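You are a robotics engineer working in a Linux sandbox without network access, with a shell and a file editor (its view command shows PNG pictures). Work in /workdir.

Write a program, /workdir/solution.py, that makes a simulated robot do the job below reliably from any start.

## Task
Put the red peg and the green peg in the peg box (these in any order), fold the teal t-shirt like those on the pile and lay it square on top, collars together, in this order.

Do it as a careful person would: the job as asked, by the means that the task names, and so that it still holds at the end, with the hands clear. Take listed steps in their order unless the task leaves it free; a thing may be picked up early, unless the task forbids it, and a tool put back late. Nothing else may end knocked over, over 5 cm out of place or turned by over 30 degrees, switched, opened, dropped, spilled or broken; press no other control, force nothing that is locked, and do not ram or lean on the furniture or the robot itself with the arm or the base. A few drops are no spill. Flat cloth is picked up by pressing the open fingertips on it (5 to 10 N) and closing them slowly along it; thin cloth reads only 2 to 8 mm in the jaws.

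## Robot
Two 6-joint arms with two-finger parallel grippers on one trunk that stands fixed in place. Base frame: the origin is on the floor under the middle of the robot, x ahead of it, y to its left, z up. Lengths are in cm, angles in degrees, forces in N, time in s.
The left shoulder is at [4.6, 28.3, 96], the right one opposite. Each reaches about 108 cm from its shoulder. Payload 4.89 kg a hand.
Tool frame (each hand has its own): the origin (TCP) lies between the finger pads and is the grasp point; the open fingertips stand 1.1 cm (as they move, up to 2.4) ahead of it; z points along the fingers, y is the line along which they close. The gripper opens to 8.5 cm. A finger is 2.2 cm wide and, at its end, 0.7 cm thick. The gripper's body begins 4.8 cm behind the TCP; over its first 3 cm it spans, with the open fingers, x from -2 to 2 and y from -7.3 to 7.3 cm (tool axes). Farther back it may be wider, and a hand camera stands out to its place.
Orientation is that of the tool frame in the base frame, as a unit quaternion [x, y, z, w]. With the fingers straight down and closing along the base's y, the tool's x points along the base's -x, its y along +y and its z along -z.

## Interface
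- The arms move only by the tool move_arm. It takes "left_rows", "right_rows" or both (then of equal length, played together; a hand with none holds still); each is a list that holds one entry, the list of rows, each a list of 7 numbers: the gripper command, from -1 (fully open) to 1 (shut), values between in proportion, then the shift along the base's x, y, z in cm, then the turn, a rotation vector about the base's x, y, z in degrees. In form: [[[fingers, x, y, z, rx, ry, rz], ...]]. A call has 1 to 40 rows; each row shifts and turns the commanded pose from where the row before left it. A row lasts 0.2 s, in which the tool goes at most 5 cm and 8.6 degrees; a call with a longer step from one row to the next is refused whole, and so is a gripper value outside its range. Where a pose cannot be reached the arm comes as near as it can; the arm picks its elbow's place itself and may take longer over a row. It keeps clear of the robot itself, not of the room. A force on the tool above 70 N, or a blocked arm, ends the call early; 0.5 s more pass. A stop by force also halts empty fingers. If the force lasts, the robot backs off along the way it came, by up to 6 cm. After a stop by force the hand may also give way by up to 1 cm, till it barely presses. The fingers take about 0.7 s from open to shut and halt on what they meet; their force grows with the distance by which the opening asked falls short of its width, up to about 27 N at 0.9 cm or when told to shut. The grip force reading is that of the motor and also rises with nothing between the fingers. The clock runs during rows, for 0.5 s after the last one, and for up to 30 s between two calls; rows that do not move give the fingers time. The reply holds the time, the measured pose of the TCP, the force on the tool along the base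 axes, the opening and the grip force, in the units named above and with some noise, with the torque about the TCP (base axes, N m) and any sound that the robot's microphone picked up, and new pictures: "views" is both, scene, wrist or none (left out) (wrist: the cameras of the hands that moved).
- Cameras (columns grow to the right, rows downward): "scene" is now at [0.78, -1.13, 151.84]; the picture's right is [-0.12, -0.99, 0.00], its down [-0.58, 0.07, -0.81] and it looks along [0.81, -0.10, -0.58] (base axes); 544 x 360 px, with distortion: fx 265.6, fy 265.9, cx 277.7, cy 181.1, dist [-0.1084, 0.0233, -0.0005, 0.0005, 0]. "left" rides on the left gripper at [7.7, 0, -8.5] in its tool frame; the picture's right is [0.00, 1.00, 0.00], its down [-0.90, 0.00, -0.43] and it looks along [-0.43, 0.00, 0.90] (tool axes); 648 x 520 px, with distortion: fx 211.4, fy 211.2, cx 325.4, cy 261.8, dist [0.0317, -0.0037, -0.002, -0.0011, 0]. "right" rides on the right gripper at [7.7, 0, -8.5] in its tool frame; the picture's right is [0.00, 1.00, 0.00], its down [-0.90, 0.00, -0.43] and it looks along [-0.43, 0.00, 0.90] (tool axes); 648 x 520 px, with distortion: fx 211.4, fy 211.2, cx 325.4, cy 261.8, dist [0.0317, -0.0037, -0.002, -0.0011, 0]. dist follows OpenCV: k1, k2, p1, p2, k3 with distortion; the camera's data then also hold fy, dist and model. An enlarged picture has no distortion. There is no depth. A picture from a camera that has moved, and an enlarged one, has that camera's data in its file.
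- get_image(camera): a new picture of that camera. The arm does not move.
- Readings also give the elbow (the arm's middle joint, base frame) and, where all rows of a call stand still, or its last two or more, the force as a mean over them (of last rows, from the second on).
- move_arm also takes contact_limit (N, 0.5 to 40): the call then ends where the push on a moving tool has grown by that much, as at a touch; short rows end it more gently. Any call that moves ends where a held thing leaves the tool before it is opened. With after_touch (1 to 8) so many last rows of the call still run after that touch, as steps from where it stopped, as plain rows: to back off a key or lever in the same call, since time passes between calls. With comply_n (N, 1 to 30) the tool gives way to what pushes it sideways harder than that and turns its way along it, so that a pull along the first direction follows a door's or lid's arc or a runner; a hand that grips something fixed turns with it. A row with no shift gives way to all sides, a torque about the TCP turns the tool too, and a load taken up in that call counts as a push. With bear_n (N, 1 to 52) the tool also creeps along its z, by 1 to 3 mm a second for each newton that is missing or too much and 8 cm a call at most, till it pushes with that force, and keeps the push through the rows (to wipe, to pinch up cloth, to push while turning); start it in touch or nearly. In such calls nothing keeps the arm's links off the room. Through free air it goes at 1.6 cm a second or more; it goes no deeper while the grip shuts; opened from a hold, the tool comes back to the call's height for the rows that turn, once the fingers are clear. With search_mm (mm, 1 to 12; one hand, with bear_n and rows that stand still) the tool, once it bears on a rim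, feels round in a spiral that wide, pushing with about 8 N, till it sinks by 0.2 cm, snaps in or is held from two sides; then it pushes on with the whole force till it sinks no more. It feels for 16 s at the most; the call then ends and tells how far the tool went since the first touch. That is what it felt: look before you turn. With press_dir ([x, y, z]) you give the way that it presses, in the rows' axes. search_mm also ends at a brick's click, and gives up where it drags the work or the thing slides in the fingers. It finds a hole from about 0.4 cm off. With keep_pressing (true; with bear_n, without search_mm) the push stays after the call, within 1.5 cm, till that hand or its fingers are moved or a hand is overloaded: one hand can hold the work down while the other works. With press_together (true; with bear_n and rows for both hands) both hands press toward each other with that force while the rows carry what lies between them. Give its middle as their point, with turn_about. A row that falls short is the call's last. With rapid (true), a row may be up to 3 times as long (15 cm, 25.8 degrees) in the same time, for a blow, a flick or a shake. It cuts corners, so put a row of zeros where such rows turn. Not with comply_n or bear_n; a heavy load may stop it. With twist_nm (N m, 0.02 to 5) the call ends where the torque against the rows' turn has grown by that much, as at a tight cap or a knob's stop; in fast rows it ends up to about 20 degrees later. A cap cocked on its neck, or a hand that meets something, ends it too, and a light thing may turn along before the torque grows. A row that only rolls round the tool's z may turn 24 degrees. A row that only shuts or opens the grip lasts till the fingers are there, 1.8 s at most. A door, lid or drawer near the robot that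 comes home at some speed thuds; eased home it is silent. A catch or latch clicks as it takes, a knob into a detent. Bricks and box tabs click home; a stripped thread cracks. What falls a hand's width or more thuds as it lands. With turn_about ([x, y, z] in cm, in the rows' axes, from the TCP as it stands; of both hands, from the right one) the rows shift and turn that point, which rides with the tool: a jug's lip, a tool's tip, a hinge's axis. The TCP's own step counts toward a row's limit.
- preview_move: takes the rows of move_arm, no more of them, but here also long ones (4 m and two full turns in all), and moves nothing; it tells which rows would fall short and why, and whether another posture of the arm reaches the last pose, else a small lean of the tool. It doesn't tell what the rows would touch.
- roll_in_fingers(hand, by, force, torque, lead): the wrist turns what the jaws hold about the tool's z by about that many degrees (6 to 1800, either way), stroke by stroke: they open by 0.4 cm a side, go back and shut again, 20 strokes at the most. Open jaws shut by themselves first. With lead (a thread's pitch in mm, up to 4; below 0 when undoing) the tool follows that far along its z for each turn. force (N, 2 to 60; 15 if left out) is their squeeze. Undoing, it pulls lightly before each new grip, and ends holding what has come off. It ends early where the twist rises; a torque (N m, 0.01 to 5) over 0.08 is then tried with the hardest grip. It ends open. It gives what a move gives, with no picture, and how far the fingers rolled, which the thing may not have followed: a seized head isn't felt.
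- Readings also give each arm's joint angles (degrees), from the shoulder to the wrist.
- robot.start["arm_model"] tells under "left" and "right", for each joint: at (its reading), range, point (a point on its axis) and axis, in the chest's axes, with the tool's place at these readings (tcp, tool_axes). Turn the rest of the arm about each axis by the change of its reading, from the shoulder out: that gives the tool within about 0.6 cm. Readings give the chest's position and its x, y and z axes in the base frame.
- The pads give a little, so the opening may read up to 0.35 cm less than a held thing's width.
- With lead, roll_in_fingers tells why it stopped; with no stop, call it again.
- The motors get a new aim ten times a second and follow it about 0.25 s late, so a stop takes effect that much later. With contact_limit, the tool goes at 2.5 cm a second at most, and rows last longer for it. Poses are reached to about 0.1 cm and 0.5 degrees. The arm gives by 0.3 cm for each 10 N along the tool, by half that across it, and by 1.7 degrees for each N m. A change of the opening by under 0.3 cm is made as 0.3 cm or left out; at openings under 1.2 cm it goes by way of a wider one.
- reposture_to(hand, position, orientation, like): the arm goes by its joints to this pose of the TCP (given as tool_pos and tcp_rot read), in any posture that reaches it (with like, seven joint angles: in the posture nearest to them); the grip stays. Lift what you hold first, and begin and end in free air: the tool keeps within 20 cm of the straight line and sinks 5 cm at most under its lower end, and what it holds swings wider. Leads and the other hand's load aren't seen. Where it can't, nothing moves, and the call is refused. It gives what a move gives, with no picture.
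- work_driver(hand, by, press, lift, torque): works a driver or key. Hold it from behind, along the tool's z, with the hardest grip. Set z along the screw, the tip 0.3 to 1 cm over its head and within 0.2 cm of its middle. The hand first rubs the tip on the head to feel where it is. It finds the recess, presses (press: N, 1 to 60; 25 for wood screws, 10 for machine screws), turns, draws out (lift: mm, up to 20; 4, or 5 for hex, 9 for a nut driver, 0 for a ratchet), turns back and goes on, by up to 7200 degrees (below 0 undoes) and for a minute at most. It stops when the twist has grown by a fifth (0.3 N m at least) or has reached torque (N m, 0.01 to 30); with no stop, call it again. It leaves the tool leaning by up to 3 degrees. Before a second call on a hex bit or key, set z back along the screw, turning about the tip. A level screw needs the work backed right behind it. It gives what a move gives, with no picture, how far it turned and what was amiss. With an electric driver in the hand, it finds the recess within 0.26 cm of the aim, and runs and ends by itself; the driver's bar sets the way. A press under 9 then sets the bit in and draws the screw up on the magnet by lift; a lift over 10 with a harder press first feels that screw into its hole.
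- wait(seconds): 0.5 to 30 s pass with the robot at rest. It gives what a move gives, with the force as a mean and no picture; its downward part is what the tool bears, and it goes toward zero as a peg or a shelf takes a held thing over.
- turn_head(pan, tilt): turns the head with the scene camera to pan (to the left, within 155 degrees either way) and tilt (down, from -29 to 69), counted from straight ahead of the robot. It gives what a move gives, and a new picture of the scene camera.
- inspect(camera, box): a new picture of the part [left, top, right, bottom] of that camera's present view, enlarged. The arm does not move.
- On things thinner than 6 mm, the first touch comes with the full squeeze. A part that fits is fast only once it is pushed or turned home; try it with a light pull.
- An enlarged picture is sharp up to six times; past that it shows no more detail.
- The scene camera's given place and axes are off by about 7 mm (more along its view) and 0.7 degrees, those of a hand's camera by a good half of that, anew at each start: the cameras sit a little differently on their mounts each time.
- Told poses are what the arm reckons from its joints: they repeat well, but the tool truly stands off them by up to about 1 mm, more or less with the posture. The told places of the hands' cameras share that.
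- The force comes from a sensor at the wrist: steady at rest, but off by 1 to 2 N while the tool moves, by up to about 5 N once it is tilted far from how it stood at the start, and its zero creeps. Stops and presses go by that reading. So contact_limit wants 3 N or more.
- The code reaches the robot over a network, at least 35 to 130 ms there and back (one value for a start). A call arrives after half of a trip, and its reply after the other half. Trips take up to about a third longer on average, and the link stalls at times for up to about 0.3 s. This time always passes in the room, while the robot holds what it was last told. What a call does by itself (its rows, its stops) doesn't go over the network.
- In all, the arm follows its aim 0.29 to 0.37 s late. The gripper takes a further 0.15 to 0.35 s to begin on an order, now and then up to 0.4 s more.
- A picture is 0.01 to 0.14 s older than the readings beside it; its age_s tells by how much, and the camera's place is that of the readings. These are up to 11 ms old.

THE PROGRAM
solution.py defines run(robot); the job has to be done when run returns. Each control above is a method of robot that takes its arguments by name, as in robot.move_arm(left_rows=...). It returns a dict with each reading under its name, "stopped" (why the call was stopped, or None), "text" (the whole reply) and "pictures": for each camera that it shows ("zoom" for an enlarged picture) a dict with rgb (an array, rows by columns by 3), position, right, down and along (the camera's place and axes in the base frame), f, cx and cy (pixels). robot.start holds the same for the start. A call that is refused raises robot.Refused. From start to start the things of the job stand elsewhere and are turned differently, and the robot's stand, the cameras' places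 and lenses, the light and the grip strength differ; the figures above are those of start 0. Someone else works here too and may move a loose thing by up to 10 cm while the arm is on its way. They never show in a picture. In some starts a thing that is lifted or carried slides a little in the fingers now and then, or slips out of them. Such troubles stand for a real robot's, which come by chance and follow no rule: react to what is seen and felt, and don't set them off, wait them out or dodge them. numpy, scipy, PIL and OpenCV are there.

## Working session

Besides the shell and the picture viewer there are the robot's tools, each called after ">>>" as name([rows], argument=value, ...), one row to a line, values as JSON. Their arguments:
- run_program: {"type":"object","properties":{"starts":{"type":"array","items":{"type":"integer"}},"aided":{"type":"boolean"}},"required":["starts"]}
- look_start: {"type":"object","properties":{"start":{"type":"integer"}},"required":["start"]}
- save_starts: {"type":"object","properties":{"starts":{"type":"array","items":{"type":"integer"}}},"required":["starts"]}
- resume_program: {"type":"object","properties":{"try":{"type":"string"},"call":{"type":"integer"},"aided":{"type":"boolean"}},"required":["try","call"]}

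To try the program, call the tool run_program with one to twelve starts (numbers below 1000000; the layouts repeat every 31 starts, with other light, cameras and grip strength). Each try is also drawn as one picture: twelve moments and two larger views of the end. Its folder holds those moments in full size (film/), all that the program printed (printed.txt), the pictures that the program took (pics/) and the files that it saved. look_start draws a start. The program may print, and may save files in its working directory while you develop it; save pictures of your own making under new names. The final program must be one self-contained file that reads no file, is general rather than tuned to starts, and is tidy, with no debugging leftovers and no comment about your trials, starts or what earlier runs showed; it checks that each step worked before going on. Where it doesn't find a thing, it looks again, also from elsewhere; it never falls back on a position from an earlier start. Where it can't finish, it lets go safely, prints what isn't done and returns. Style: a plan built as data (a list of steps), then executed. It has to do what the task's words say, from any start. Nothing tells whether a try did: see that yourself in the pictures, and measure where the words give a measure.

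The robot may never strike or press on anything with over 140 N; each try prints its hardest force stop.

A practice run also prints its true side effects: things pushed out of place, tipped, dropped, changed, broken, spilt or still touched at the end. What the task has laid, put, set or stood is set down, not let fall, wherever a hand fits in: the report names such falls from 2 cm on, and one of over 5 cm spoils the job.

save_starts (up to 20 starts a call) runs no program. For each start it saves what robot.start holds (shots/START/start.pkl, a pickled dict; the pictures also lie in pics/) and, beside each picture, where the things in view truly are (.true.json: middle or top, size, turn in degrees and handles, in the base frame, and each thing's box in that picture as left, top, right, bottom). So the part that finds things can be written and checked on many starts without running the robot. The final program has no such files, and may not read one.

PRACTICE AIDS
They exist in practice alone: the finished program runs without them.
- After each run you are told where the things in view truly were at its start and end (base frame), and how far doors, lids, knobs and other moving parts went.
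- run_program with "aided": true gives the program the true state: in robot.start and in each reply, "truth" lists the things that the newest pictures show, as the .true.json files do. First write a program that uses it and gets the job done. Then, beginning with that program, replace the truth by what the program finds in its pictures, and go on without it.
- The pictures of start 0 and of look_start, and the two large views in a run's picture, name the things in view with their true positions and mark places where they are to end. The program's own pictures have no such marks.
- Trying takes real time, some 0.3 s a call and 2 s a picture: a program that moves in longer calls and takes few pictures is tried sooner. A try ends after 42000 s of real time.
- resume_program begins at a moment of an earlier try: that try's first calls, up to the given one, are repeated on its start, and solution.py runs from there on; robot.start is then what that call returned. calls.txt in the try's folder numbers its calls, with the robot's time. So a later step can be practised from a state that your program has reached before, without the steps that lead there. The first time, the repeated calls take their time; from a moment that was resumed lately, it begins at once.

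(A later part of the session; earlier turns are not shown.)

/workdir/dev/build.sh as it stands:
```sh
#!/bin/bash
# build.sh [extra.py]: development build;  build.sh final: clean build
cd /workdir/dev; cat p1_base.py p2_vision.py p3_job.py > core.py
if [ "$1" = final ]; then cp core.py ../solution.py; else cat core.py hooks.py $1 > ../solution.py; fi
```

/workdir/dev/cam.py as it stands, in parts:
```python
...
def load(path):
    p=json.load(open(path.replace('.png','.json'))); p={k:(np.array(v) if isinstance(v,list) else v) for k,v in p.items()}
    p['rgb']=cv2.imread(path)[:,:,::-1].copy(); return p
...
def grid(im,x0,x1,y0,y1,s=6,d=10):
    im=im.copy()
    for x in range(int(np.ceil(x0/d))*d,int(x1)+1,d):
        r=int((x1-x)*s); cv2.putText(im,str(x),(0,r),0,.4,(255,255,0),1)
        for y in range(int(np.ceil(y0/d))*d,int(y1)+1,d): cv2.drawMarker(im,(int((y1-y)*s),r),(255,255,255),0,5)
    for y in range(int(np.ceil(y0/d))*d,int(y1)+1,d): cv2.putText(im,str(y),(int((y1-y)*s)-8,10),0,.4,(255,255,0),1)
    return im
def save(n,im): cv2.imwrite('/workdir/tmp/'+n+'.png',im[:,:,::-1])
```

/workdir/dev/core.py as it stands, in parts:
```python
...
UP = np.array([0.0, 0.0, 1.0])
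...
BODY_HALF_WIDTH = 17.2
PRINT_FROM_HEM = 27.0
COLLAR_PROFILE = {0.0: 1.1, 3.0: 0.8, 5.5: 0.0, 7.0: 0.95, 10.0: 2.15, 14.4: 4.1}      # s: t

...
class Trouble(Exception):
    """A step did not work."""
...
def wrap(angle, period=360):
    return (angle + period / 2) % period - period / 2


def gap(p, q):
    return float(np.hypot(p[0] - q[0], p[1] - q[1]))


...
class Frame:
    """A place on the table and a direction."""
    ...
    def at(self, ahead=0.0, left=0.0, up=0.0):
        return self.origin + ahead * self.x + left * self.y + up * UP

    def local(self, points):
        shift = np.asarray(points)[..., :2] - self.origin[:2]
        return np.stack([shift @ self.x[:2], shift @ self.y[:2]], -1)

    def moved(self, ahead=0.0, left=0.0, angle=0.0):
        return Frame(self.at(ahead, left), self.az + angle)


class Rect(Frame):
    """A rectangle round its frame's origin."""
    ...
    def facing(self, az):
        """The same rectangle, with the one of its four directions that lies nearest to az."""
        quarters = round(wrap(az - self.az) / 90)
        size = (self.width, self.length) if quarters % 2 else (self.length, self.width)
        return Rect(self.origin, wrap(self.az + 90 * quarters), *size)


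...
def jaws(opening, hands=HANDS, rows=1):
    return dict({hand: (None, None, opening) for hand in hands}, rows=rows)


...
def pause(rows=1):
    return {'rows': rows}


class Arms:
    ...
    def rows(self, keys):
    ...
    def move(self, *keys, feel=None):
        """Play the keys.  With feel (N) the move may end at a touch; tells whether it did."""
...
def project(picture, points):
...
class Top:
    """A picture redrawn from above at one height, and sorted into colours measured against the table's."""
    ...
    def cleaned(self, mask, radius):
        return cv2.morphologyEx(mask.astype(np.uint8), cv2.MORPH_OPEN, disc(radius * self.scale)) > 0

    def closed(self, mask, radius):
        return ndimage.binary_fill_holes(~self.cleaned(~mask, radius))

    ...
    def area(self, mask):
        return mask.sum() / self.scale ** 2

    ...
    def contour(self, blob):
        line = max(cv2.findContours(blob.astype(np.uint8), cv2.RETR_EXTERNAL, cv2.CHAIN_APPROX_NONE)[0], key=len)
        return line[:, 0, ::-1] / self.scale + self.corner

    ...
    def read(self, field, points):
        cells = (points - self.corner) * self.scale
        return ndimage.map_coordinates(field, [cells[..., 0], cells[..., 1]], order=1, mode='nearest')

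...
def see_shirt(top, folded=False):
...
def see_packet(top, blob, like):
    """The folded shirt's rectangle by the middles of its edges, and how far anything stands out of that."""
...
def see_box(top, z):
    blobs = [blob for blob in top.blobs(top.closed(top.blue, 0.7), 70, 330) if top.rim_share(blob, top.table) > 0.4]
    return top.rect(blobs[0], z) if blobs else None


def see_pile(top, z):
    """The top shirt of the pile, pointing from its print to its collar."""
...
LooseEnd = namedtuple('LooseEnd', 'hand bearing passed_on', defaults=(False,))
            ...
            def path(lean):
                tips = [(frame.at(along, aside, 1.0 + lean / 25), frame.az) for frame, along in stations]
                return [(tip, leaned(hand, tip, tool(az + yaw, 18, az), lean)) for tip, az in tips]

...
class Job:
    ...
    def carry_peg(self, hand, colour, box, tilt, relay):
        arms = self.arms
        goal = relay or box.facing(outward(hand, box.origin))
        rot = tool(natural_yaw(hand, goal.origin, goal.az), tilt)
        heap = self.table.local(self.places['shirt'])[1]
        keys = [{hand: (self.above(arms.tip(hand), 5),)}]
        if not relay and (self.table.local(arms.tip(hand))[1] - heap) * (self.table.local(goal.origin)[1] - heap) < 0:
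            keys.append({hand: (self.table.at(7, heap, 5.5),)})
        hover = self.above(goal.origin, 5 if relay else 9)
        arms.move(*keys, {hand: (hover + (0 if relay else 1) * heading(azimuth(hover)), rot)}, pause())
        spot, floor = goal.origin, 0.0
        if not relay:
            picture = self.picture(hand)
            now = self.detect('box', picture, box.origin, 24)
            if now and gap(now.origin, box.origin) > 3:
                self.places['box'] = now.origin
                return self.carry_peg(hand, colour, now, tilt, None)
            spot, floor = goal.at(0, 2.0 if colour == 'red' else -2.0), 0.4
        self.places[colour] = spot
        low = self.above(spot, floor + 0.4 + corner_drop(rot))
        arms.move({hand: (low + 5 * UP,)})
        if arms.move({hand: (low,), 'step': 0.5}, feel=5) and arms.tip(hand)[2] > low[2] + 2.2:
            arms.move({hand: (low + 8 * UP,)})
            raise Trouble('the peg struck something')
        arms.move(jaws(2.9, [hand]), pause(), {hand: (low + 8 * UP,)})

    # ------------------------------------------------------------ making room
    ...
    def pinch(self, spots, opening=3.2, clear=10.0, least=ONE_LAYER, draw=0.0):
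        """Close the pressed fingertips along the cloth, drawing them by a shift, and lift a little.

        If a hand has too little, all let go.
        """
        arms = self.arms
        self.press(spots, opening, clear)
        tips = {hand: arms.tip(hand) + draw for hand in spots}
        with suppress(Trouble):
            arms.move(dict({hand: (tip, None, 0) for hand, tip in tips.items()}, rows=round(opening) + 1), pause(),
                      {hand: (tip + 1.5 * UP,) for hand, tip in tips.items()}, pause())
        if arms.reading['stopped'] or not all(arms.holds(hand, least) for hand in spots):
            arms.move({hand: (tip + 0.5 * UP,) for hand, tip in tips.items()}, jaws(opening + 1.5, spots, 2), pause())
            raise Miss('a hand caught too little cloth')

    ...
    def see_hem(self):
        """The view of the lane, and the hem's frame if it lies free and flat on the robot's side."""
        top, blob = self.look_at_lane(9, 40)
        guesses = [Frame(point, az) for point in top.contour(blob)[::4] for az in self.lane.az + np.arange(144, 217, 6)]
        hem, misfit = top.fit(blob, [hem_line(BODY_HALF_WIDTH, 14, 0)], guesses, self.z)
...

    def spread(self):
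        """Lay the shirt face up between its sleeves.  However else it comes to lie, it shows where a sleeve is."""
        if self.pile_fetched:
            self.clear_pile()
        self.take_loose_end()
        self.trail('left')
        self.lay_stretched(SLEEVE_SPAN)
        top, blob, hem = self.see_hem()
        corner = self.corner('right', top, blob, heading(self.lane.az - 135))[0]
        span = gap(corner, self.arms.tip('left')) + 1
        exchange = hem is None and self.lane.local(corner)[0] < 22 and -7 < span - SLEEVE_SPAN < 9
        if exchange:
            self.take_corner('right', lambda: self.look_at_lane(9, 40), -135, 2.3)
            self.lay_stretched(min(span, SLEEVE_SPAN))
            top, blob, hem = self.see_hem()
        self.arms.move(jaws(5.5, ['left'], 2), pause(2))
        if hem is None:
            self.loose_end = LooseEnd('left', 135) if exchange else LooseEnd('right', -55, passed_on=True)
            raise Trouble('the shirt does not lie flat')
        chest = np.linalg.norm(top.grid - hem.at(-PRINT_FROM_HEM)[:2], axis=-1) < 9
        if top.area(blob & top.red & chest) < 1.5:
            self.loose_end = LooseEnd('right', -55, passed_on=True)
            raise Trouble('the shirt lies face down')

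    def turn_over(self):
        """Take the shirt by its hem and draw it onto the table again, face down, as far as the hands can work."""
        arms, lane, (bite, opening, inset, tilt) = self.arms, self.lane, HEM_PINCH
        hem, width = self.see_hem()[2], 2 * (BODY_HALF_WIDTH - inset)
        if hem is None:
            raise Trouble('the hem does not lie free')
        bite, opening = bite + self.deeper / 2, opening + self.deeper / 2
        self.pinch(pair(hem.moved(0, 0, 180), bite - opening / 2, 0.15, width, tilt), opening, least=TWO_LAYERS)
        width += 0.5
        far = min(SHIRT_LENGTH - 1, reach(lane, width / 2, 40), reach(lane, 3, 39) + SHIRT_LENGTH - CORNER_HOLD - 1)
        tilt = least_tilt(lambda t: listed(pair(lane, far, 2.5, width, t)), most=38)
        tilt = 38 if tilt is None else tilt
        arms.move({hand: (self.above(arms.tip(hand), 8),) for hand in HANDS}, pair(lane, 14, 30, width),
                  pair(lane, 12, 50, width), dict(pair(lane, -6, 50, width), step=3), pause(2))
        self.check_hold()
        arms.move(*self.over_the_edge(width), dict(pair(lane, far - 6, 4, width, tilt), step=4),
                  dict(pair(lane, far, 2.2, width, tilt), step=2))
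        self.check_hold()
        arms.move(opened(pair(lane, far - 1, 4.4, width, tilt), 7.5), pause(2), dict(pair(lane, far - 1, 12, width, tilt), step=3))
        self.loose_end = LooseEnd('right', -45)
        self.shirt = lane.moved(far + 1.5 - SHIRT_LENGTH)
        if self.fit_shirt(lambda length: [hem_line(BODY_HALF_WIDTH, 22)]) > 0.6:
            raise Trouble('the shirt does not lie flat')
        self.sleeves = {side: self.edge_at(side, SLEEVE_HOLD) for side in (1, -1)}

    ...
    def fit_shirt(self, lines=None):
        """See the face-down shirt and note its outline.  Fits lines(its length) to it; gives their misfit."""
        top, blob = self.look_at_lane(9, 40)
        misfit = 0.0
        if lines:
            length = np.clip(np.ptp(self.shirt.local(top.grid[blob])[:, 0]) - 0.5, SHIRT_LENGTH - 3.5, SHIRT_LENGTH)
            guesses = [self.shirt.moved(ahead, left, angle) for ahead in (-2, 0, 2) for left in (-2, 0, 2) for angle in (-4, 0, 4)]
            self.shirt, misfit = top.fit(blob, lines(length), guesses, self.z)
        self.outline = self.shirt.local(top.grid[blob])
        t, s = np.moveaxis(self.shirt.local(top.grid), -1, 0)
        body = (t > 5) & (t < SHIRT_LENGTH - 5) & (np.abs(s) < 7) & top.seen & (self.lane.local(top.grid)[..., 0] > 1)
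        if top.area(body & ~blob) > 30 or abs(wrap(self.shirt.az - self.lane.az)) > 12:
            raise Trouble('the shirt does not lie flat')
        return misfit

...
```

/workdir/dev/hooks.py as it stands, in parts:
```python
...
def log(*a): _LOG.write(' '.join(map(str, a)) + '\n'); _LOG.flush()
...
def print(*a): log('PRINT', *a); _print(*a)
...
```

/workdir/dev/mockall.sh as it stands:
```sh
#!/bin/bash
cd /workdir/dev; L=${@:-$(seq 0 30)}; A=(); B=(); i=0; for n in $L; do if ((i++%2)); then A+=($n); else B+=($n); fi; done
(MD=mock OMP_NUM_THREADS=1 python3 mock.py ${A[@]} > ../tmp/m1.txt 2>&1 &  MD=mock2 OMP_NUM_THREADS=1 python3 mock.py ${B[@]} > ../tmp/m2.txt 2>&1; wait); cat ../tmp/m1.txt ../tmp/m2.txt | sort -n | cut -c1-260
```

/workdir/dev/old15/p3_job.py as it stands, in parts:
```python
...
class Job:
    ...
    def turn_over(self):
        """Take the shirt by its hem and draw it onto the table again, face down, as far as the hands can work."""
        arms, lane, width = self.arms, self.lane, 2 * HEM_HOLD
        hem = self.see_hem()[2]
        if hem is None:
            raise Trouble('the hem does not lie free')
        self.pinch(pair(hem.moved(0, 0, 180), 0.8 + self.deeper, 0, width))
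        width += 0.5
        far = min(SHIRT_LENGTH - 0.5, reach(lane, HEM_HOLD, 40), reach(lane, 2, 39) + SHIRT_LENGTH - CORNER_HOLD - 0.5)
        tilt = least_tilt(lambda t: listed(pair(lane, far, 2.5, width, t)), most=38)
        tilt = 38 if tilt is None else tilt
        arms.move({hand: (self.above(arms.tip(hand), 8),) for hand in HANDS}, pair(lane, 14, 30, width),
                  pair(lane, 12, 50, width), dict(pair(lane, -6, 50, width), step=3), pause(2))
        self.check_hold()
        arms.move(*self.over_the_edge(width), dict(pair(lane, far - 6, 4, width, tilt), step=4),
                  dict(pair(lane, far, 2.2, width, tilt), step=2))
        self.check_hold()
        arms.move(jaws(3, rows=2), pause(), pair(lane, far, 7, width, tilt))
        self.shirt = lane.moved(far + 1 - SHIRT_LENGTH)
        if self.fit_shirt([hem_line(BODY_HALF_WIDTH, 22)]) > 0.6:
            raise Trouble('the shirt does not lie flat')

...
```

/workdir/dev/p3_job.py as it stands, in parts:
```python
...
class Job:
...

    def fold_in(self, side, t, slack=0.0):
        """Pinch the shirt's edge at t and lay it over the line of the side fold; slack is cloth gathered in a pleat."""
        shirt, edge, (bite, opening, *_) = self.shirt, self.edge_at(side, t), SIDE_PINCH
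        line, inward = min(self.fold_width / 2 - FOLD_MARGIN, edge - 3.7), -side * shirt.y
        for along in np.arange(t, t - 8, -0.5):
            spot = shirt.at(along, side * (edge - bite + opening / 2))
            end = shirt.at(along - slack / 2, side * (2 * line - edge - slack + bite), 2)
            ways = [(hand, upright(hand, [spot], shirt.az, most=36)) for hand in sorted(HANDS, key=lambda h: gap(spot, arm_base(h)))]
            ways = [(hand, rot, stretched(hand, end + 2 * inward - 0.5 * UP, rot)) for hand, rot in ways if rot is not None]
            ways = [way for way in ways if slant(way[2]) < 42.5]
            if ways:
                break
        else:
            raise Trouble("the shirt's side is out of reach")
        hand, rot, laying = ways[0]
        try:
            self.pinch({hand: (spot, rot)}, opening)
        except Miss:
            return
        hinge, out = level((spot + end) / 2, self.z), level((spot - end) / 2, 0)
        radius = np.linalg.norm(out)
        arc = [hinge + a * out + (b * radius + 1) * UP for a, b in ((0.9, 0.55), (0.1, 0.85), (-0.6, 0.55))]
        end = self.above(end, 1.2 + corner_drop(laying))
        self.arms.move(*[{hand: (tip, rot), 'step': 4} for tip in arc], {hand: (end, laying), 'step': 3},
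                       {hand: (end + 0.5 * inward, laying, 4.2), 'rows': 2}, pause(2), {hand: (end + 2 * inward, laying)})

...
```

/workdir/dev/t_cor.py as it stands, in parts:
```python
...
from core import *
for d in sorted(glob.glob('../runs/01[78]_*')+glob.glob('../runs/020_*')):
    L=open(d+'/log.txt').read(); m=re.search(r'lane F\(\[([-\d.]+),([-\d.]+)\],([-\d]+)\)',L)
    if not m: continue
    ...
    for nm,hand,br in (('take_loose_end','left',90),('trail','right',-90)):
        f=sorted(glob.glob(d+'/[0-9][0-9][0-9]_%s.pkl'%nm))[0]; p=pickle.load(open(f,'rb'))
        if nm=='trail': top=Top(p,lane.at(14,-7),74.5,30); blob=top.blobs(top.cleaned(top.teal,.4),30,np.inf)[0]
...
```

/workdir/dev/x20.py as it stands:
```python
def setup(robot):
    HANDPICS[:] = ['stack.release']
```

View /workdir/tmp/a.png

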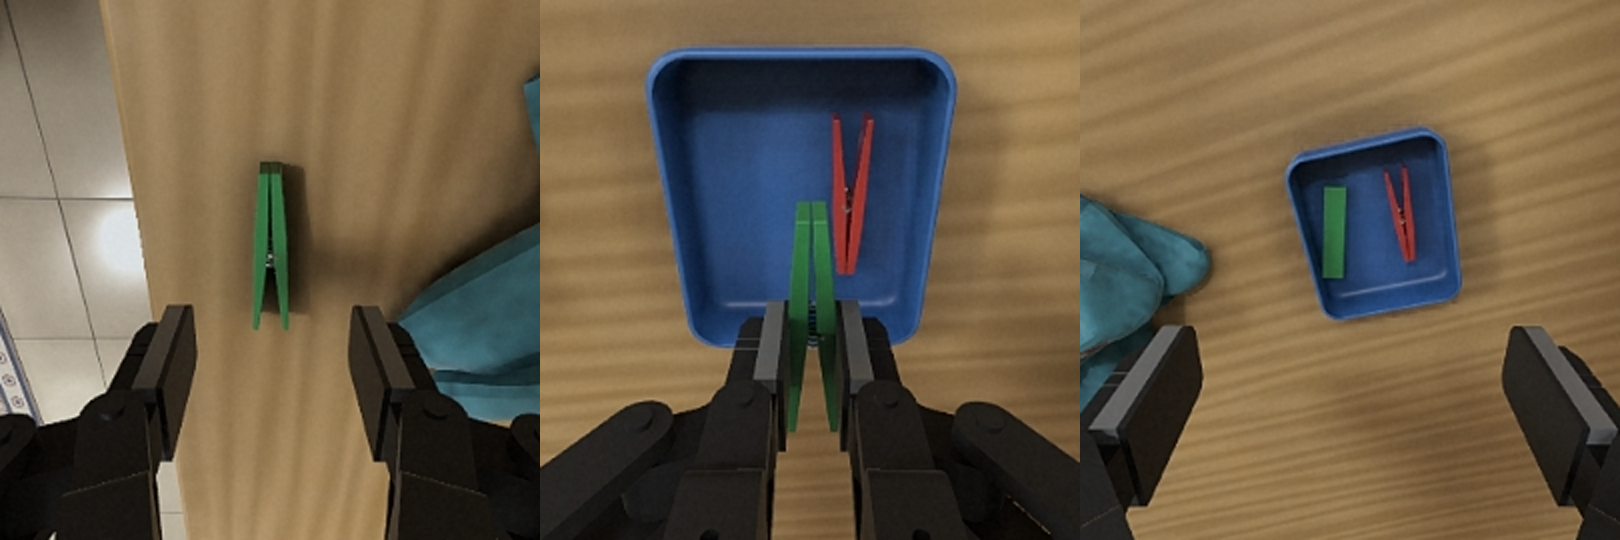

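```bash
cd /workdir/dev; mkdir -p old21; cp p1_base.py p2_vision.py p3_job.py x.py old21/
python3 - <<'E'
s=open('p3_job.py').read()
def rep(a,b):
    global s
    assert s.count(a)==1,(s.count(a),a)
    s=s.replace(a,b)
rep("""        arms.move(jaws(2.9, [hand]), pause(), {hand: (low + 8 * UP,)})
""","""        arms.move(jaws(2.9, [hand]), pause(2))
        arms.move({hand: (low + 8 * UP,)})
""")
rep("rows=round(opening) + 1), pause(),","rows=round(opening) + 1), pause(3),")
rep("self.lane.local(corner)[0] < 22 and","self.lane.local(corner)[0] < 29 and")
rep("""            top, blob, hem = self.see_hem()
        self.arms.move(jaws(5.5, ['left'], 2), pause(2))""","""            hem = self.see_hem()[2]
        self.arms.move(jaws(5.5, ['left'], 2), pause(2))""")
rep("""        chest = np.linalg.norm(top.grid - hem.at(-PRINT_FROM_HEM)[:2], axis=-1) < 9
        if top.area(blob & top.red & chest) < 1.5:
            self.loose_end = LooseEnd('right', -55, passed_on=True)
            raise Trouble('the shirt lies face down')
""","")
rep('"""Lay the shirt face up between its sleeves.  However else it comes to lie, it shows where a sleeve is."""',
    '"""Lay the shirt out between its sleeves.  However else it comes to lie, it shows where a sleeve is."""')
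rep("""        if top.area(body & ~blob) > 30 or""","""        if top.area(body & blob & top.red) > 8:
            self.loose_end = LooseEnd('left', -110)
            raise Trouble('the shirt lies face up')
        if top.area(body & ~blob) > 30 or""")
open('p3_job.py','w').write(s)
s=open('p1_base.py').read()
rep("PRINT_FROM_HEM = 27.0\n","")
open('p1_base.py','w').write(s)
E
cp x20.py x.py; ./build.sh x.py
cat > t_red.py <<'E'
import glob,re,pickle,os,numpy as np
from core import *
for nm in ('fit_shirt','see_hem'):
  vals=[]
  for d in sorted(glob.glob('../runs/01[78]_*')+glob.glob('../runs/02[01]_*')):
    L=open(d+'/log.txt').read(); m=re.search(r'lane F\(\[([-\d.]+),([-\d.]+)\],([-\d]+)\)',L)
    if not m: continue
    lane=Frame((float(m[1]),float(m[2]),74),float(m[3])); v=[]
    for f in sorted(glob.glob(d+'/[0-9][0-9][0-9]_%s.pkl'%nm))[:(5 if nm=='fit_shirt' else 1)]:
        top=Top(pickle.load(open(f,'rb')),lane.at(22),74.5); b=see_shirt(top)
        if b is None: v.append(None); continue
        t,s=np.moveaxis(lane.local(top.grid),-1,0); v.append(round(top.area(b&top.red&(np.abs(s)<9)&(t>1)),1))
    vals.append((d[8:].replace('start',''),v))
  print(nm,vals)
E
python3 t_red.py | sed 's/np.float64//g'
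```

```text
fit_shirt [('017_10', [(0.0), (0.0), (0.0), (0.0), (0.0)]), ('017_12', [(0.0), (0.0), (0.0), (0.0), (0.0)]), ('017_17', [(0.0), (0.0), (0.0), (0.0), (0.0)]), ('017_40', [(0.0), (0.0), (0.0), (0.0), (0.0)]), ('017_7', [(0.0), (0.0), (0.0), (0.0), (0.0)]), ('017_8', [(0.0), (0.0), (0.0), (0.0)]), ('018_11', [(0.0), (0.0), (0.0), (0.0), (0.0)]), ('018_14', [(0.0), (0.0), (0.0), (0.0), (0.0)]), ('018_18', [(0.0), (0.0), (0.0), (0.0), (0.0)]), ('018_24', [(0.0), (0.0), (0.0), (0.0), (0.0)]), ('018_6', [(0.0), (0.0), (0.0), (0.0), (0.0)]), ('020_20', [(0.0), (0.0), (0.0), (0.0)]), ('020_23', [(0.0), (0.0), (0.0), (0.0), (0.0)]), ('020_26', [(0.0), (0.0), (0.0), (0.0), (0.0)]), ('020_27', [(0.0), (0.0), (0.0), (0.0), (0.0)]), ('020_30', [(0.0), (0.0), (0.0), (0.0), (0.0)]), ('020_32', [(0.0), (0.0), (0.0), (0.0), (0.0)]), ('021_200', [(0.0), (0.0), (0.0), (0.0), (0.0)]), ('021_204', []), ('021_213', [(0.0)]), ('021_217', []), ('021_218', []), ('021_219', [])]
see_hem [('017_10', [(33.1)]), ('017_12', [(39.8)]), ('017_17', [(38.1)]), ('017_40', [(36.2)]), ('017_7', [(29.5)]), ('017_8', [(28.9)]), ('018_11', [(37.1)]), ('018_14', [(37.7)]), ('018_18', [(36.6)]), ('018_24', [(38.9)]), ('018_6', [(36.2)]), ('020_20', [(33.2)]), ('020_23', [(38.9)]), ('020_26', [(36.2)]), ('020_27', [(0.0)]), ('020_30', [(38.1)]), ('020_32', [(37.1)]), ('021_200', [(36.1)]), ('021_204', [(0.0)]), ('021_213', [(0.0)]), ('021_217', [(0.0)]), ('021_218', [(0.0)]), ('021_219', [(35.9)])]
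```

```bash
cd /workdir/dev; python3 - <<'E'
s=open('p3_job.py').read()
def rep(a,b):
    global s
    assert s.count(a)==1,(s.count(a),a)
    s=s.replace(a,b)
rep('''    def fold_in(self, side, t, slack=0.0):
        """Pinch the shirt's edge at t and lay it over the line of the side fold; slack is cloth gathered in a pleat."""''',
'''    def fold_in(self, side, t, pleat=0.0):
        """Pinch the shirt's edge at t and lay it over the line of the side fold, allowing for cloth in a pleat."""''')
rep("end = shirt.at(along - slack / 2, side * (2 * line - edge - slack + bite), 2)","end = shirt.at(along - pleat / 2, side * (2 * line - edge - pleat + bite), 2)")
open('p3_job.py','w').write(s)
E
./build.sh final; python3 -m pyflakes ../solution.py 2>&1 | head; python3 - <<'E'
import ast,re
src=open('/workdir/solution.py').read(); t=ast.parse(src)
names=[n.name for n in ast.walk(t) if isinstance(n,(ast.FunctionDef,ast.ClassDef))]+[x.id for n in t.body if isinstance(n,ast.Assign) for y in n.targets for x in ast.walk(y) if isinstance(x,ast.Name)]
print('unused:',[n for n in set(names) if len(re.findall(r'\b'+n+r'\b',src))<2], 'longest line',max(map(len,src.split('\n'))), 'lines',src.count('\n'))
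E
grep -n "open(\|pickle\|log(" ../solution.py | head; time ./mockall.sh
```

```text
python3.13: No module named pyflakes
unused: ['run'] longest line 133 lines 1497
24:WOOD = (0.26, -0.42)        # log(red / green) and log(blue / green) of a wooden top
347:    light = cv2.GaussianBlur(np.log(picture['rgb'].max(-1).astype(np.float32) + 10), (0, 0), 0.8)
365:    logs = np.log(rgb.astype(np.float32) + 4)
0 t318 c134 F([67.5,3.7],-0) 36.70 (2 Done.| {} [0.0, 0.5]
1 t318 c134 F([62.6,0.5],0) 43.20 (24 Done.| {} [0.0, 0.3]
2 t264 c111 F([67.5,3.7],-0) 36.70 (2 Done.| {} [0.0, 1.4]
3 t267 c111 F([62.6,0.5],0) 43.20 (24 Done.| {'stack:campile': 1.9} [0.0, 1.1]
4 t252 c105 F([67.5,3.7],-0) 36.70 (2 Done.| {} [0.0, 0.6]
5 t312 c134 F([62.6,0.5],0) 43.20 (24 Done.| {} [0.0, 0.5]
6 t315 c134 F([67.5,3.7],-0) 36.70 (2 Done.| {} [0.0, 0.7]
7 t310 c131 F([62.6,0.5],0) 43.20 (24 Done.| {} [0.0, 0.2]
8 t254 c106 F([67.5,3.7],-0) 36.70 (2 Done.| {} [0.0, 0.7]
9 t269 c111 F([62.6,0.5],0) 43.20 (24 Done.| {} [0.0, 0.5]
10 t267 c111 F([67.5,3.7],-0) 36.70 (2 Done.| {} [0.0, 0.2]
11 t301 c122 F([62.6,0.5],0) 43.20 (24 Done.| {} [0.0, 0.2]
12 t266 c111 F([67.5,3.7],-0) 36.70 (2 Done.| {'stack:campile': 2.5} [0.0, 0.8]
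13 t300 c122 F([62.6,0.5],0) 43.20 (24 Done.| {} [0.0, 0.6]
14 t321 c134 F([67.5,3.7],-0) 36.70 (2 Done.| {} [0.0, 0.5]
15 t300 c123 F([62.6,0.5],0) 43.20 (24 Done.| {} [0.0, 0.3]
16 t271 c114 F([67.5,3.7],-0) 36.70 (2 Done.| {} [0.0, 0.8]
17 t266 c111 F([62.6,0.5],0) 43.20 (24 Done.| {} [0.0, 0.3]
18 t263 c109 F([67.5,3.7],-0) 36.70 (2 Done.| {} [0.0, 0.9]
19 t303 c125 F([62.6,0.5],0) 43.20 (24 Done.| {} [0.0, 0.3]
20 t260 c109 F([67.5,3.7],-0) 36.70 (2 Done.| {} [0.0, 0.5]
21 t270 c114 F([62.6,0.5],0) 43.20 (24 Done.| {} [0.0, 0.3]
22 t42 c20 F([67.5,3.7],-0) 36.70 (2 put the red peg in the box: no hand reaches both the peg and the box|put the red peg in the box: no hand reaches both the peg and  {} [0.0, 0.0]
23 t265 c111 F([62.6,0.5],0) 43.20 (24 Done.| {} [0.0, 0.4]
24 t265 c111 F([67.5,3.7],-0) 36.70 (2 Done.| {} [0.0, 0.5]
25 t264 c111 F([62.6,0.5],0) 43.20 (24 Done.| {} [0.0, 0.4]
26 t273 c114 F([67.5,3.7],-0) 36.70 (2 Done.| {} [0.0, 0.6]
27 t266 c111 F([62.6,0.5],0) 43.20 (24 Done.| {} [0.0, 0.4]
28 t300 c122 F([67.5,3.7],-0) 36.70 (2 Done.| {} [0.0, 0.1]
29 t72 c35 F([62.6,0.5],0) 43.20 (24 make room for folding: the hands do not both reach far enough onto the table|make room for folding: the hands do not both reach fa {} [0.0, 0.0]
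30 t265 c111 F([67.5,3.7],-0) 36.70 (2 Done.| {} [0.0, 1.0]
real	4m23.944s
user	8m6.646s
sys	0m27.441s
```

```bash
cd /workdir; mkdir -p dev/final1; cp solution.py dev/p?_*.py dev/final1/; md5sum solution.py
```

```text
006ca46f0ca05ef2371e554289e77749  solution.py
```

>>> run_program(starts=[313,314,315,323,325,326])

```text
start 313: the program ran to its end; ended at 312 s after 160 calls; force stops 0; side effects: none; picture: runs/022_start313/film.png
truly, at the start (base frame, cm): red peg middle [76.7, 51.2, 74.8], turned 30.0 degrees; eid pegs top [91.2, 53.6, 74.4], turned -58.0 degrees; green peg middle [82.0, 1.0, 74.8], turned -13.0 degrees; teal t-shirt middle [86.5, 21.2, 76.6], its own corners (two of the hem, then the upper outer ends) [[81.0, 18.9, 74.6], [83.5, 23.5, 74.2], [87.4, 17.8, 74.1], [86.4, 35.8, 74.7]], the middle of its top edge [90.5, 25.0, 74.2], 20% lying open; folded t-shirt middle [86.8, -16.3, 79.2], turned -114.0 degrees; folded t-shirt middle [87.6, -16.8, 77.1], turned -113.0 degrees; folded t-shirt middle [87.2, -15.8, 75.0], turned -115.0 degrees
truly, at the end (base frame, cm): eid pegs top [91.2, 53.6, 74.4], turned -58.0 degrees; teal t-shirt middle [85.4, -15.4, 81.6], its own corners (two of the hem, then the upper outer ends) [[97.1, -16.2, 80.9], [89.5, -27.8, 81.9], [85.9, -13.3, 80.7], [85.7, -9.0, 81.1]], the middle of its top edge [96.4, -17.7, 81.8], 26% lying open
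Done.

start 314: the program ran to its end; ended at 306 s after 158 calls; force stops 0; side effects: none; picture: runs/022_start314/film.png
truly, at the start (base frame, cm): red peg middle [73.6, 16.5, 74.8], turned 45.0 degrees; eid pegs top [85.4, 28.5, 74.4], turned -108.0 degrees; green peg middle [71.9, -25.4, 74.8], turned -42.0 degrees; teal t-shirt middle [81.5, -3.8, 76.6], its own corners (two of the hem, then the upper outer ends) [[76.0, -6.1, 74.6], [78.5, -1.5, 74.2], [82.4, -7.2, 74.1], [81.3, 10.8, 74.7]], the middle of its top edge [85.4, 0.0, 74.2], 20% lying open; peg box middle [85.4, 28.5, 75.7], turned -108.0 degrees
truly, at the end (base frame, cm): red peg middle [85.8, 30.4, 75.2], turned -17.0 degrees; eid pegs top [85.4, 28.4, 74.4], turned -108.0 degrees; green peg middle [84.6, 26.7, 75.2], turned -17.0 degrees; teal t-shirt middle [76.7, -43.2, 81.6], its own corners (two of the hem, then the upper outer ends) [[85.2, -35.9, 82.2], [86.4, -47.9, 81.6], [76.8, -39.9, 81.3], [75.2, -37.8, 81.9]], the middle of its top edge [88.1, -42.0, 80.8], 26% lying open; folded t-shirt middle [77.7, -43.6, 79.2], turned -88.0 degrees
Done.

start 315: the program ran to its end; ended at 379 s after 193 calls; force stops 0; side effects: none; picture: runs/022_start315/film.png
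truly, at the start (base frame, cm): red peg middle [84.4, 8.5, 74.8], turned 2.0 degrees; eid pegs top [82.0, 28.3, 74.4], turned -119.0 degrees; green peg middle [83.5, -24.6, 74.8], turned -19.0 degrees; teal t-shirt middle [86.5, -8.8, 76.6], its own corners (two of the hem, then the upper outer ends) [[81.0, -11.1, 74.6], [83.5, -6.5, 74.2], [87.4, -12.2, 74.1], [86.3, 5.8, 74.7]], the middle of its top edge [90.4, -5.0, 74.2], 20% lying open; peg box middle [82.0, 28.3, 75.7], turned -119.0 degrees
truly, at the end (base frame, cm): red peg middle [82.6, 30.2, 75.2], turned -28.0 degrees; eid pegs top [82.1, 28.3, 74.4], turned -119.0 degrees; green peg middle [80.8, 26.6, 75.2], turned 152.0 degrees; teal t-shirt middle [92.4, -48.0, 81.6], its own corners (two of the hem, then the upper outer ends) [[102.6, -42.0, 82.0], [105.3, -48.2, 81.2], [92.8, -55.1, 81.1], [86.8, -41.2, 81.4]], the middle of its top edge [103.2, -44.5, 82.2], 27% lying open
Done.

start 323: the program ran to its end; ended at 347 s after 181 calls; force stops 0; side effects: none; picture: runs/022_start323/film.png
truly, at the start (base frame, cm): red peg middle [72.7, -11.0, 74.8], turned 23.0 degrees; eid pegs top [87.4, -2.4, 74.4], turned -117.0 degrees; green peg middle [83.8, -52.6, 74.8], turned 2.0 degrees; teal t-shirt middle [86.5, -28.8, 76.6], its own corners (two of the hem, then the upper outer ends) [[81.0, -31.1, 74.6], [83.5, -26.4, 74.2], [87.4, -32.2, 74.1], [86.3, -14.2, 74.7]], the middle of its top edge [90.4, -25.0, 74.2], 20% lying open; peg box middle [87.4, -2.4, 75.7], turned -117.0 degrees
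truly, at the end (base frame, cm): red peg middle [85.4, -2.2, 75.2], turned 64.0 degrees; eid pegs top [87.5, -2.8, 74.4], turned -117.0 degrees; green peg middle [88.9, -4.2, 75.2], turned 65.0 degrees; teal t-shirt middle [83.7, -68.5, 81.5], its own corners (two of the hem, then the upper outer ends) [[89.7, -64.9, 81.7], [96.0, -68.5, 81.2], [84.7, -73.4, 81.1], [81.7, -64.1, 81.4]], the middle of its top edge [94.4, -64.5, 81.2], 28% lying open
Done.

start 325: the program ran to its end; ended at 358 s after 179 calls; force stops 0; side effects: none; picture: runs/022_start325/film.png
truly, at the start (base frame, cm): red peg middle [80.4, 2.0, 74.8], turned -2.0 degrees; eid pegs top [93.5, 16.2, 74.4], turned -101.0 degrees; green peg middle [77.9, -22.9, 74.8], turned -8.0 degrees; teal t-shirt middle [91.5, -13.8, 76.6], its own corners (two of the hem, then the upper outer ends) [[86.0, -16.1, 74.6], [88.5, -11.5, 74.2], [92.4, -17.2, 74.1], [91.3, 0.8, 74.7]], the middle of its top edge [95.4, -10.0, 74.2], 20% lying open
truly, at the end (base frame, cm): red peg middle [93.3, 18.2, 75.2], turned -10.0 degrees; eid pegs top [93.3, 16.2, 74.4], turned -101.0 degrees; green peg middle [92.4, 14.4, 75.2], turned -11.0 degrees; teal t-shirt middle [88.3, -52.7, 81.5], its own corners (two of the hem, then the upper outer ends) [[100.2, -54.3, 81.5], [97.9, -60.6, 81.1], [86.4, -51.4, 80.7], [89.4, -44.1, 81.8]], the middle of its top edge [98.8, -56.8, 81.6], 27% lying open
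Done.

start 326: the program ran to its end; ended at 311 s after 161 calls; force stops 0; side effects: none; picture: runs/022_start326/film.png
truly, at the start (base frame, cm): red peg middle [79.5, 39.9, 74.8], turned 28.0 degrees; eid pegs top [88.3, 54.6, 74.4], turned -89.0 degrees; green peg middle [66.0, 2.2, 74.8], turned 15.0 degrees; teal t-shirt middle [81.5, 16.2, 76.6], its own corners (two of the hem, then the upper outer ends) [[76.0, 13.9, 74.6], [78.5, 18.5, 74.2], [82.4, 12.8, 74.1], [81.4, 30.8, 74.7]], the middle of its top edge [85.5, 20.0, 74.2], 20% lying open; folded t-shirt middle [79.5, -23.5, 79.2], turned -80.0 degrees
truly, at the end (base frame, cm): red peg middle [88.1, 56.7, 75.2], turned 1.0 degrees; eid pegs top [88.3, 54.6, 74.4], turned -89.0 degrees; green peg middle [88.0, 52.6, 75.2], turned 0.0 degrees; teal t-shirt middle [78.1, -23.4, 81.4], its own corners (two of the hem, then the upper outer ends) [[88.1, -19.7, 81.3], [90.3, -27.0, 81.2], [78.8, -29.2, 81.0], [76.6, -24.2, 80.7]], the middle of its top edge [89.2, -22.4, 80.9], 27% lying open
Done.
```

```bash
cd /workdir; md5sum solution.py; ls runs/022_start313 runs/022_start313/film; ls runs/022_start313/pics | tail -12; tail -5 runs/022_start313/calls.txt | cut -c1-200; cat dev/pv.py; cat dev/cam.py
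```

```text
006ca46f0ca05ef2371e554289e77749  solution.py
runs/022_start313:
calls.txt
film
film.png
pics
printed.txt
solution.py

runs/022_start313/film:
00_0s.png
01_15s.png
02_33s.png
03_58s.png
04_75s.png
05_97s.png
06_119s.png
07_152s.png
08_181s.png
09_230s.png
10_280s.png
11_312s.png
170_left.json
170_left.png
176_left.json
176_left.png
177_right.json
177_right.png
184_right.json
184_right.png
186_right.json
186_right.png
190_right.json
190_right.png
156 303.8 s move_arm
157 307.7 s move_arm
158 309.9 s move_arm
159 310.0 s get_image
160 312.4 s move_arm
import sys,glob,re,os
from cam import *
# pv.py run starts idx : top views of measure_packet pictures in the pile's frame (z=81.5), true pile outline drawn
run=sys.argv[1]; tiles=[]; ks=eval('['+sys.argv[3]+']'); S=10
for s in sys.argv[2].split(','):
    d=f'../runs/{run}_start{s}'; L=open(d+'/log.txt').read(); seg=L[L.index('STEP set it square'):]; seg=seg[:seg.index('STEP push')]
    m=re.findall(r'track R\(\[([-\d.]+),([-\d.]+)\],([-\d]+)',L[:L.index('STEP set it square')])[-1]; x,y,az=map(float,m); az+=1.5; x+=.3
    fs=re.findall(r'PIC (\d+_measure_packet)',seg)
    for k in ks:
        p=pickle.load(open(f'{d}/{fs[k]}.pkl','rb')); c,sn=np.cos(np.radians(az)),np.sin(np.radians(az))
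        U,V=np.meshgrid(17-(np.arange(34*S)+.5)/S,16-(np.arange(32*S)+.5)/S,indexing='ij')
        uv=project(p,np.stack([x+c*U-sn*V,y+sn*U+c*V,U*0+81.5],-1)).astype(np.float32); im=cv2.remap(p['rgb'],uv[...,0],uv[...,1],cv2.INTER_CUBIC)
        im=np.clip(im*(130/np.percentile(im,60)*.8),0,255).astype(np.uint8).copy()
        cv2.rectangle(im,(int((16-10.75)*S),int((17-12.2)*S)),(int((16+10.75)*S),int((17+12.2)*S)),(255,255,0),1); cv2.putText(im,s+' '+fs[k][:3],(2,12),0,.45,(0,0,0),1); tiles.append(im)
C=int(sys.argv[4]) if len(sys.argv)>4 else len(ks); tiles+=[tiles[0]*0]*(-len(tiles)%C)
save('a',np.vstack([np.hstack(tiles[i:i+C]) for i in range(0,len(tiles),C)]))
import numpy as np, cv2, json, pickle
def load(path):
    p=json.load(open(path.replace('.png','.json'))); p={k:(np.array(v) if isinstance(v,list) else v) for k,v in p.items()}
    p['rgb']=cv2.imread(path)[:,:,::-1].copy(); return p
def project(p,P):
    d=np.asarray(P,float)-p['position']; z=d@p['along']; zz=np.maximum(z,1e-3); x=d@p['right']/zz; y=d@p['down']/zz
    r2=x*x+y*y
    if p.get('dist') is not None:
        k1,k2,p1,p2,k3=p['dist']; g=1+k1*r2+k2*r2**2+k3*r2**3
        x,y=x*g+2*p1*x*y+p2*(r2+2*x*x), y*g+p1*(r2+2*y*y)+2*p2*x*y
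    u=p['f']*x+p['cx']; v=p.get('fy',p['f'])*y+p['cy']
    bad=(z<=0)|(r2>4.5)
    return np.stack([np.where(bad,-1e4,u),np.where(bad,-1e4,v)],-1)
def top(p,x0,x1,y0,y1,s=6,z=74.):
    xs=x1-(np.arange(round((x1-x0)*s))+.5)/s; ys=y1-(np.arange(round((y1-y0)*s))+.5)/s
    X,Y=np.meshgrid(xs,ys,indexing='ij')
    uv=project(p,np.stack([X,Y,X*0+z],-1)).astype(np.float32)
    return cv2.remap(p['rgb'],uv[...,0],uv[...,1],cv2.INTER_CUBIC)
def grid(im,x0,x1,y0,y1,s=6,d=10):
    im=im.copy()
    for x in range(int(np.ceil(x0/d))*d,int(x1)+1,d):
        r=int((x1-x)*s); cv2.putText(im,str(x),(0,r),0,.4,(255,255,0),1)
        for y in range(int(np.ceil(y0/d))*d,int(y1)+1,d): cv2.drawMarker(im,(int((y1-y)*s),r),(255,255,255),0,5)
    for y in range(int(np.ceil(y0/d))*d,int(y1)+1,d): cv2.putText(im,str(y),(int((y1-y)*s)-8,10),0,.4,(255,255,0),1)
    return im
def save(n,im): cv2.imwrite('/workdir/tmp/'+n+'.png',im[:,:,::-1])
```

View /workdir/runs/022_start313/film.png

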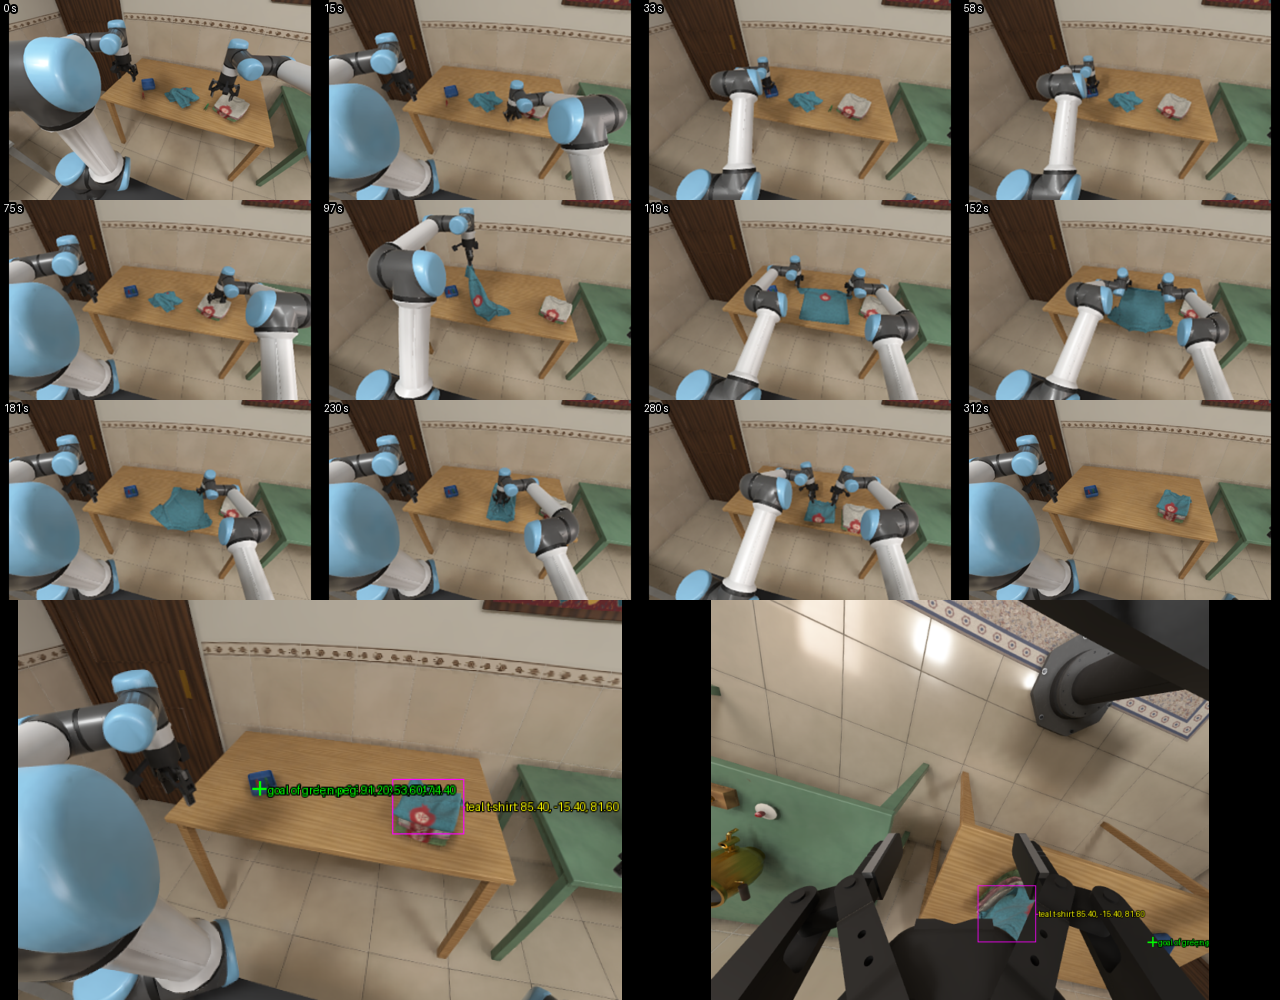

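```bash
cd /workdir/dev; cat > fin.py <<'E'
# fin.py RUN starts : for final builds; bare pile, laid shirt with the pile's outline, last view of the pile, last view of the box
import sys,glob,os,numpy as np,cv2
import cam
from core import *
S=9; rows=[]
def tile(p,f,z,name,rect=True):
    U,V=np.meshgrid(17-(np.arange(34*S)+.5)/S,16-(np.arange(32*S)+.5)/S,indexing='ij')
    P=f.origin[:2]+U[...,None]*f.x[:2]+V[...,None]*f.y[:2]
    uv=cam.project(p,np.dstack([P,U*0+z])).astype(np.float32); im=cv2.remap(p['rgb'],uv[...,0],uv[...,1],cv2.INTER_CUBIC)
    im=np.clip(im*(130/max(np.percentile(im,60),1)*.85),0,255).astype(np.uint8).copy()
    if rect: cv2.rectangle(im,(int((16-10.75)*S),int((17-12.2)*S)),(int((16+10.75)*S),int((17+12.2)*S)),(255,255,0),1)
    cv2.putText(im,name,(2,12),0,.45,(0,0,0),1); return im
for s in sys.argv[2].split(','):
    fs=sorted(f for f in glob.glob(f'../runs/{sys.argv[1]}_start{s}/pics/*.png') if 'scene' not in f); P=[cam.load(f) for f in fs]; nm=[s+' '+os.path.basename(f)[:-4] for f in fs]
    def foot(p): return p['position']+p['along']*(p['position'][2]-78)/-p['along'][2]
    def under(p): return p['position']+0.35*(foot(p)-p['position'])
    bare=laid=box=None; on=[]
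    for i,p in enumerate(P):
        if p['along'][2]>-.5 or p['position'][2]<100: continue
        b=see_box(Top(p,under(p),77.5,26),74)
        if b and gap(b.origin,under(p))<12: box=(i,b)
        if 'right' not in fs[i] or i<len(P)-16: continue
        r=see_pile(Top(p,under(p),79.2,30),74); t=Top(p,under(p),81.3,30); bl=see_shirt(t,True)
        if r and gap(r.origin,under(p))<14:
            t2=Top(p,r.origin,79.2,32); c=t2.cleaned(t2.closed(t2.cleaned(t2.white&(t2.grid[...,0]>r.origin[0]-12.5),.4)|t2.red,.6),2)
            bare=(i,r); on=[]
        elif bare and bl is not None and gap(t.grid[bl].mean(0),under(p))<16: on.append((i,t,bl))
    i,r=bare; r=r.facing(0); far=r.at(r.length/2); pile=Frame(far-(23.1/2)*r.x,r.az).moved(.3,0,1.5)
    near=[o for o in on if gap(o[1].grid[o[2]].mean(0),pile.origin)<4]; j,t,bl=near[-1]
    k,ex=see_packet(t,bl,Rect(pile.origin,pile.az,24.4,21.5)); L=pile.local(t.contour(bl)); e=pile.local(k.origin)
    j2,t2,b2=on[-1]; k2,ex2=see_packet(t2,b2,Rect(pile.origin,pile.az,24.4,21.5))
    print(s,'laid %.1f x %.1f off %s turn %.0f sticks out %.1f; edges far %.1f near %.1f left %.1f right %.1f | end %.1f x %.1f out %.1f'%(k.length,k.width,np.round(e,1),wrap(k.az-pile.az),ex,L[:,0].max()-12.2,-L[:,0].min()-12.2,L[:,1].max()-10.75,-L[:,1].min()-10.75,k2.length,k2.width,ex2))
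    rows.append(np.hstack([tile(P[i],pile,79.7,nm[i]),tile(P[j],pile,81.4,nm[j]),tile(P[j2],k2,81.4,nm[j2],False),tile(P[box[0]],box[1].facing(0),76,nm[box[0]],False)]))
n=(len(rows)+1)//2; rows+=[rows[0]*0]*(2*n-len(rows))
cam.save('a',np.hstack([np.vstack(rows[:n]),np.vstack(rows[n:])]))
E
rm -f ../tmp/a.png; python3 fin.py 022 313,314,315,323,325,326
```

```text
Traceback (most recent call last):
  File "/workdir/dev/fin.py", line 29, in <module>
    near=[o for o in on if gap(o[1].grid[o[2]].mean(0),pile.origin)<4]; j,t,bl=near[-1]
                                                                               ~~~~^^^^
IndexError: list index out of range
```

View /workdir/tmp/a.png

```text
The path /workdir/tmp/a.png does not exist. Please provide a valid path.
```

```bash
cd /workdir/dev; python3 - <<'E'
import glob,os,numpy as np,cam
from core import *
fs=sorted(f for f in glob.glob('../runs/022_start313/pics/*.png') if 'scene' not in f)
for f in fs[-14:]:
    p=cam.load(f); ft=p['position']+p['along']*(p['position'][2]-78)/-p['along'][2]; u=p['position']+.35*(ft-p['position'])
    r=see_pile(Top(p,u,79.2,30),74); t=Top(p,u,81.3,30); bl=see_shirt(t,True)
    print(os.path.basename(f),np.round(p['position'],1),np.round(u[:2],1),r and (np.round(r.origin[:2],1),round(r.az),round(r.length,1)),None if bl is None else np.round(t.grid[bl].mean(0),1))
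E
```

```text
128_left.png [ 63.    8.2 122. ] [74.8  8.4] None [80.5  7.9]
133_left.png [ 63.1   8.2 121.6] [74.7  8.2] None [85.1  8.4]
146_left.png [ 63.    8.2 122. ] [74.9  8.5] None [86.3  7.9]
148_left.png [ 63.1   8.2 122.1] [74.8  8.3] None [86.3  8. ]
155_left.png [ 53.5  25.3 100.9] [53.7 18.7] None [67.1  7.9]
160_left.png [ 70.4   7.4 109.8] [75.8  7.6] None [76.4  7.6]
163_right.png [ 80.3 -33.6 115.7] [ 86.6 -32.9] (array([ 91.2, -39.9]), -83, 40.5) [78.6 -5.5]
168_right.png [ 68.5 -19.5 115.6] [ 74.3 -17.4] None [76.7  3.5]
170_left.png [ 71.8   7.5 109.7] [77.2  7.6] (array([72.1,  7.6]), 92, 60.9) [76.6  7.6]
176_left.png [76.  25.1 91.9] [76.1 21. ] None [72.6 14.1]
177_right.png [76.8 -9.8 91.8] [76.7 -5.8] None None
184_right.png [ 69.  -16.9 115.8] [ 75.2 -17.5] (array([ 61.6, -17.8]), 177, 19.7) [ 75.3 -17.7]
186_right.png [ 68.7 -19.8 115.7] [ 74.8 -17.6] (array([ 60.4, -16.8]), -165, 22.0) [ 75.5 -17.4]
190_right.png [ 77.4 -19.3 115.7] [ 83.4 -17.4] None [ 86.7 -15.9]
```

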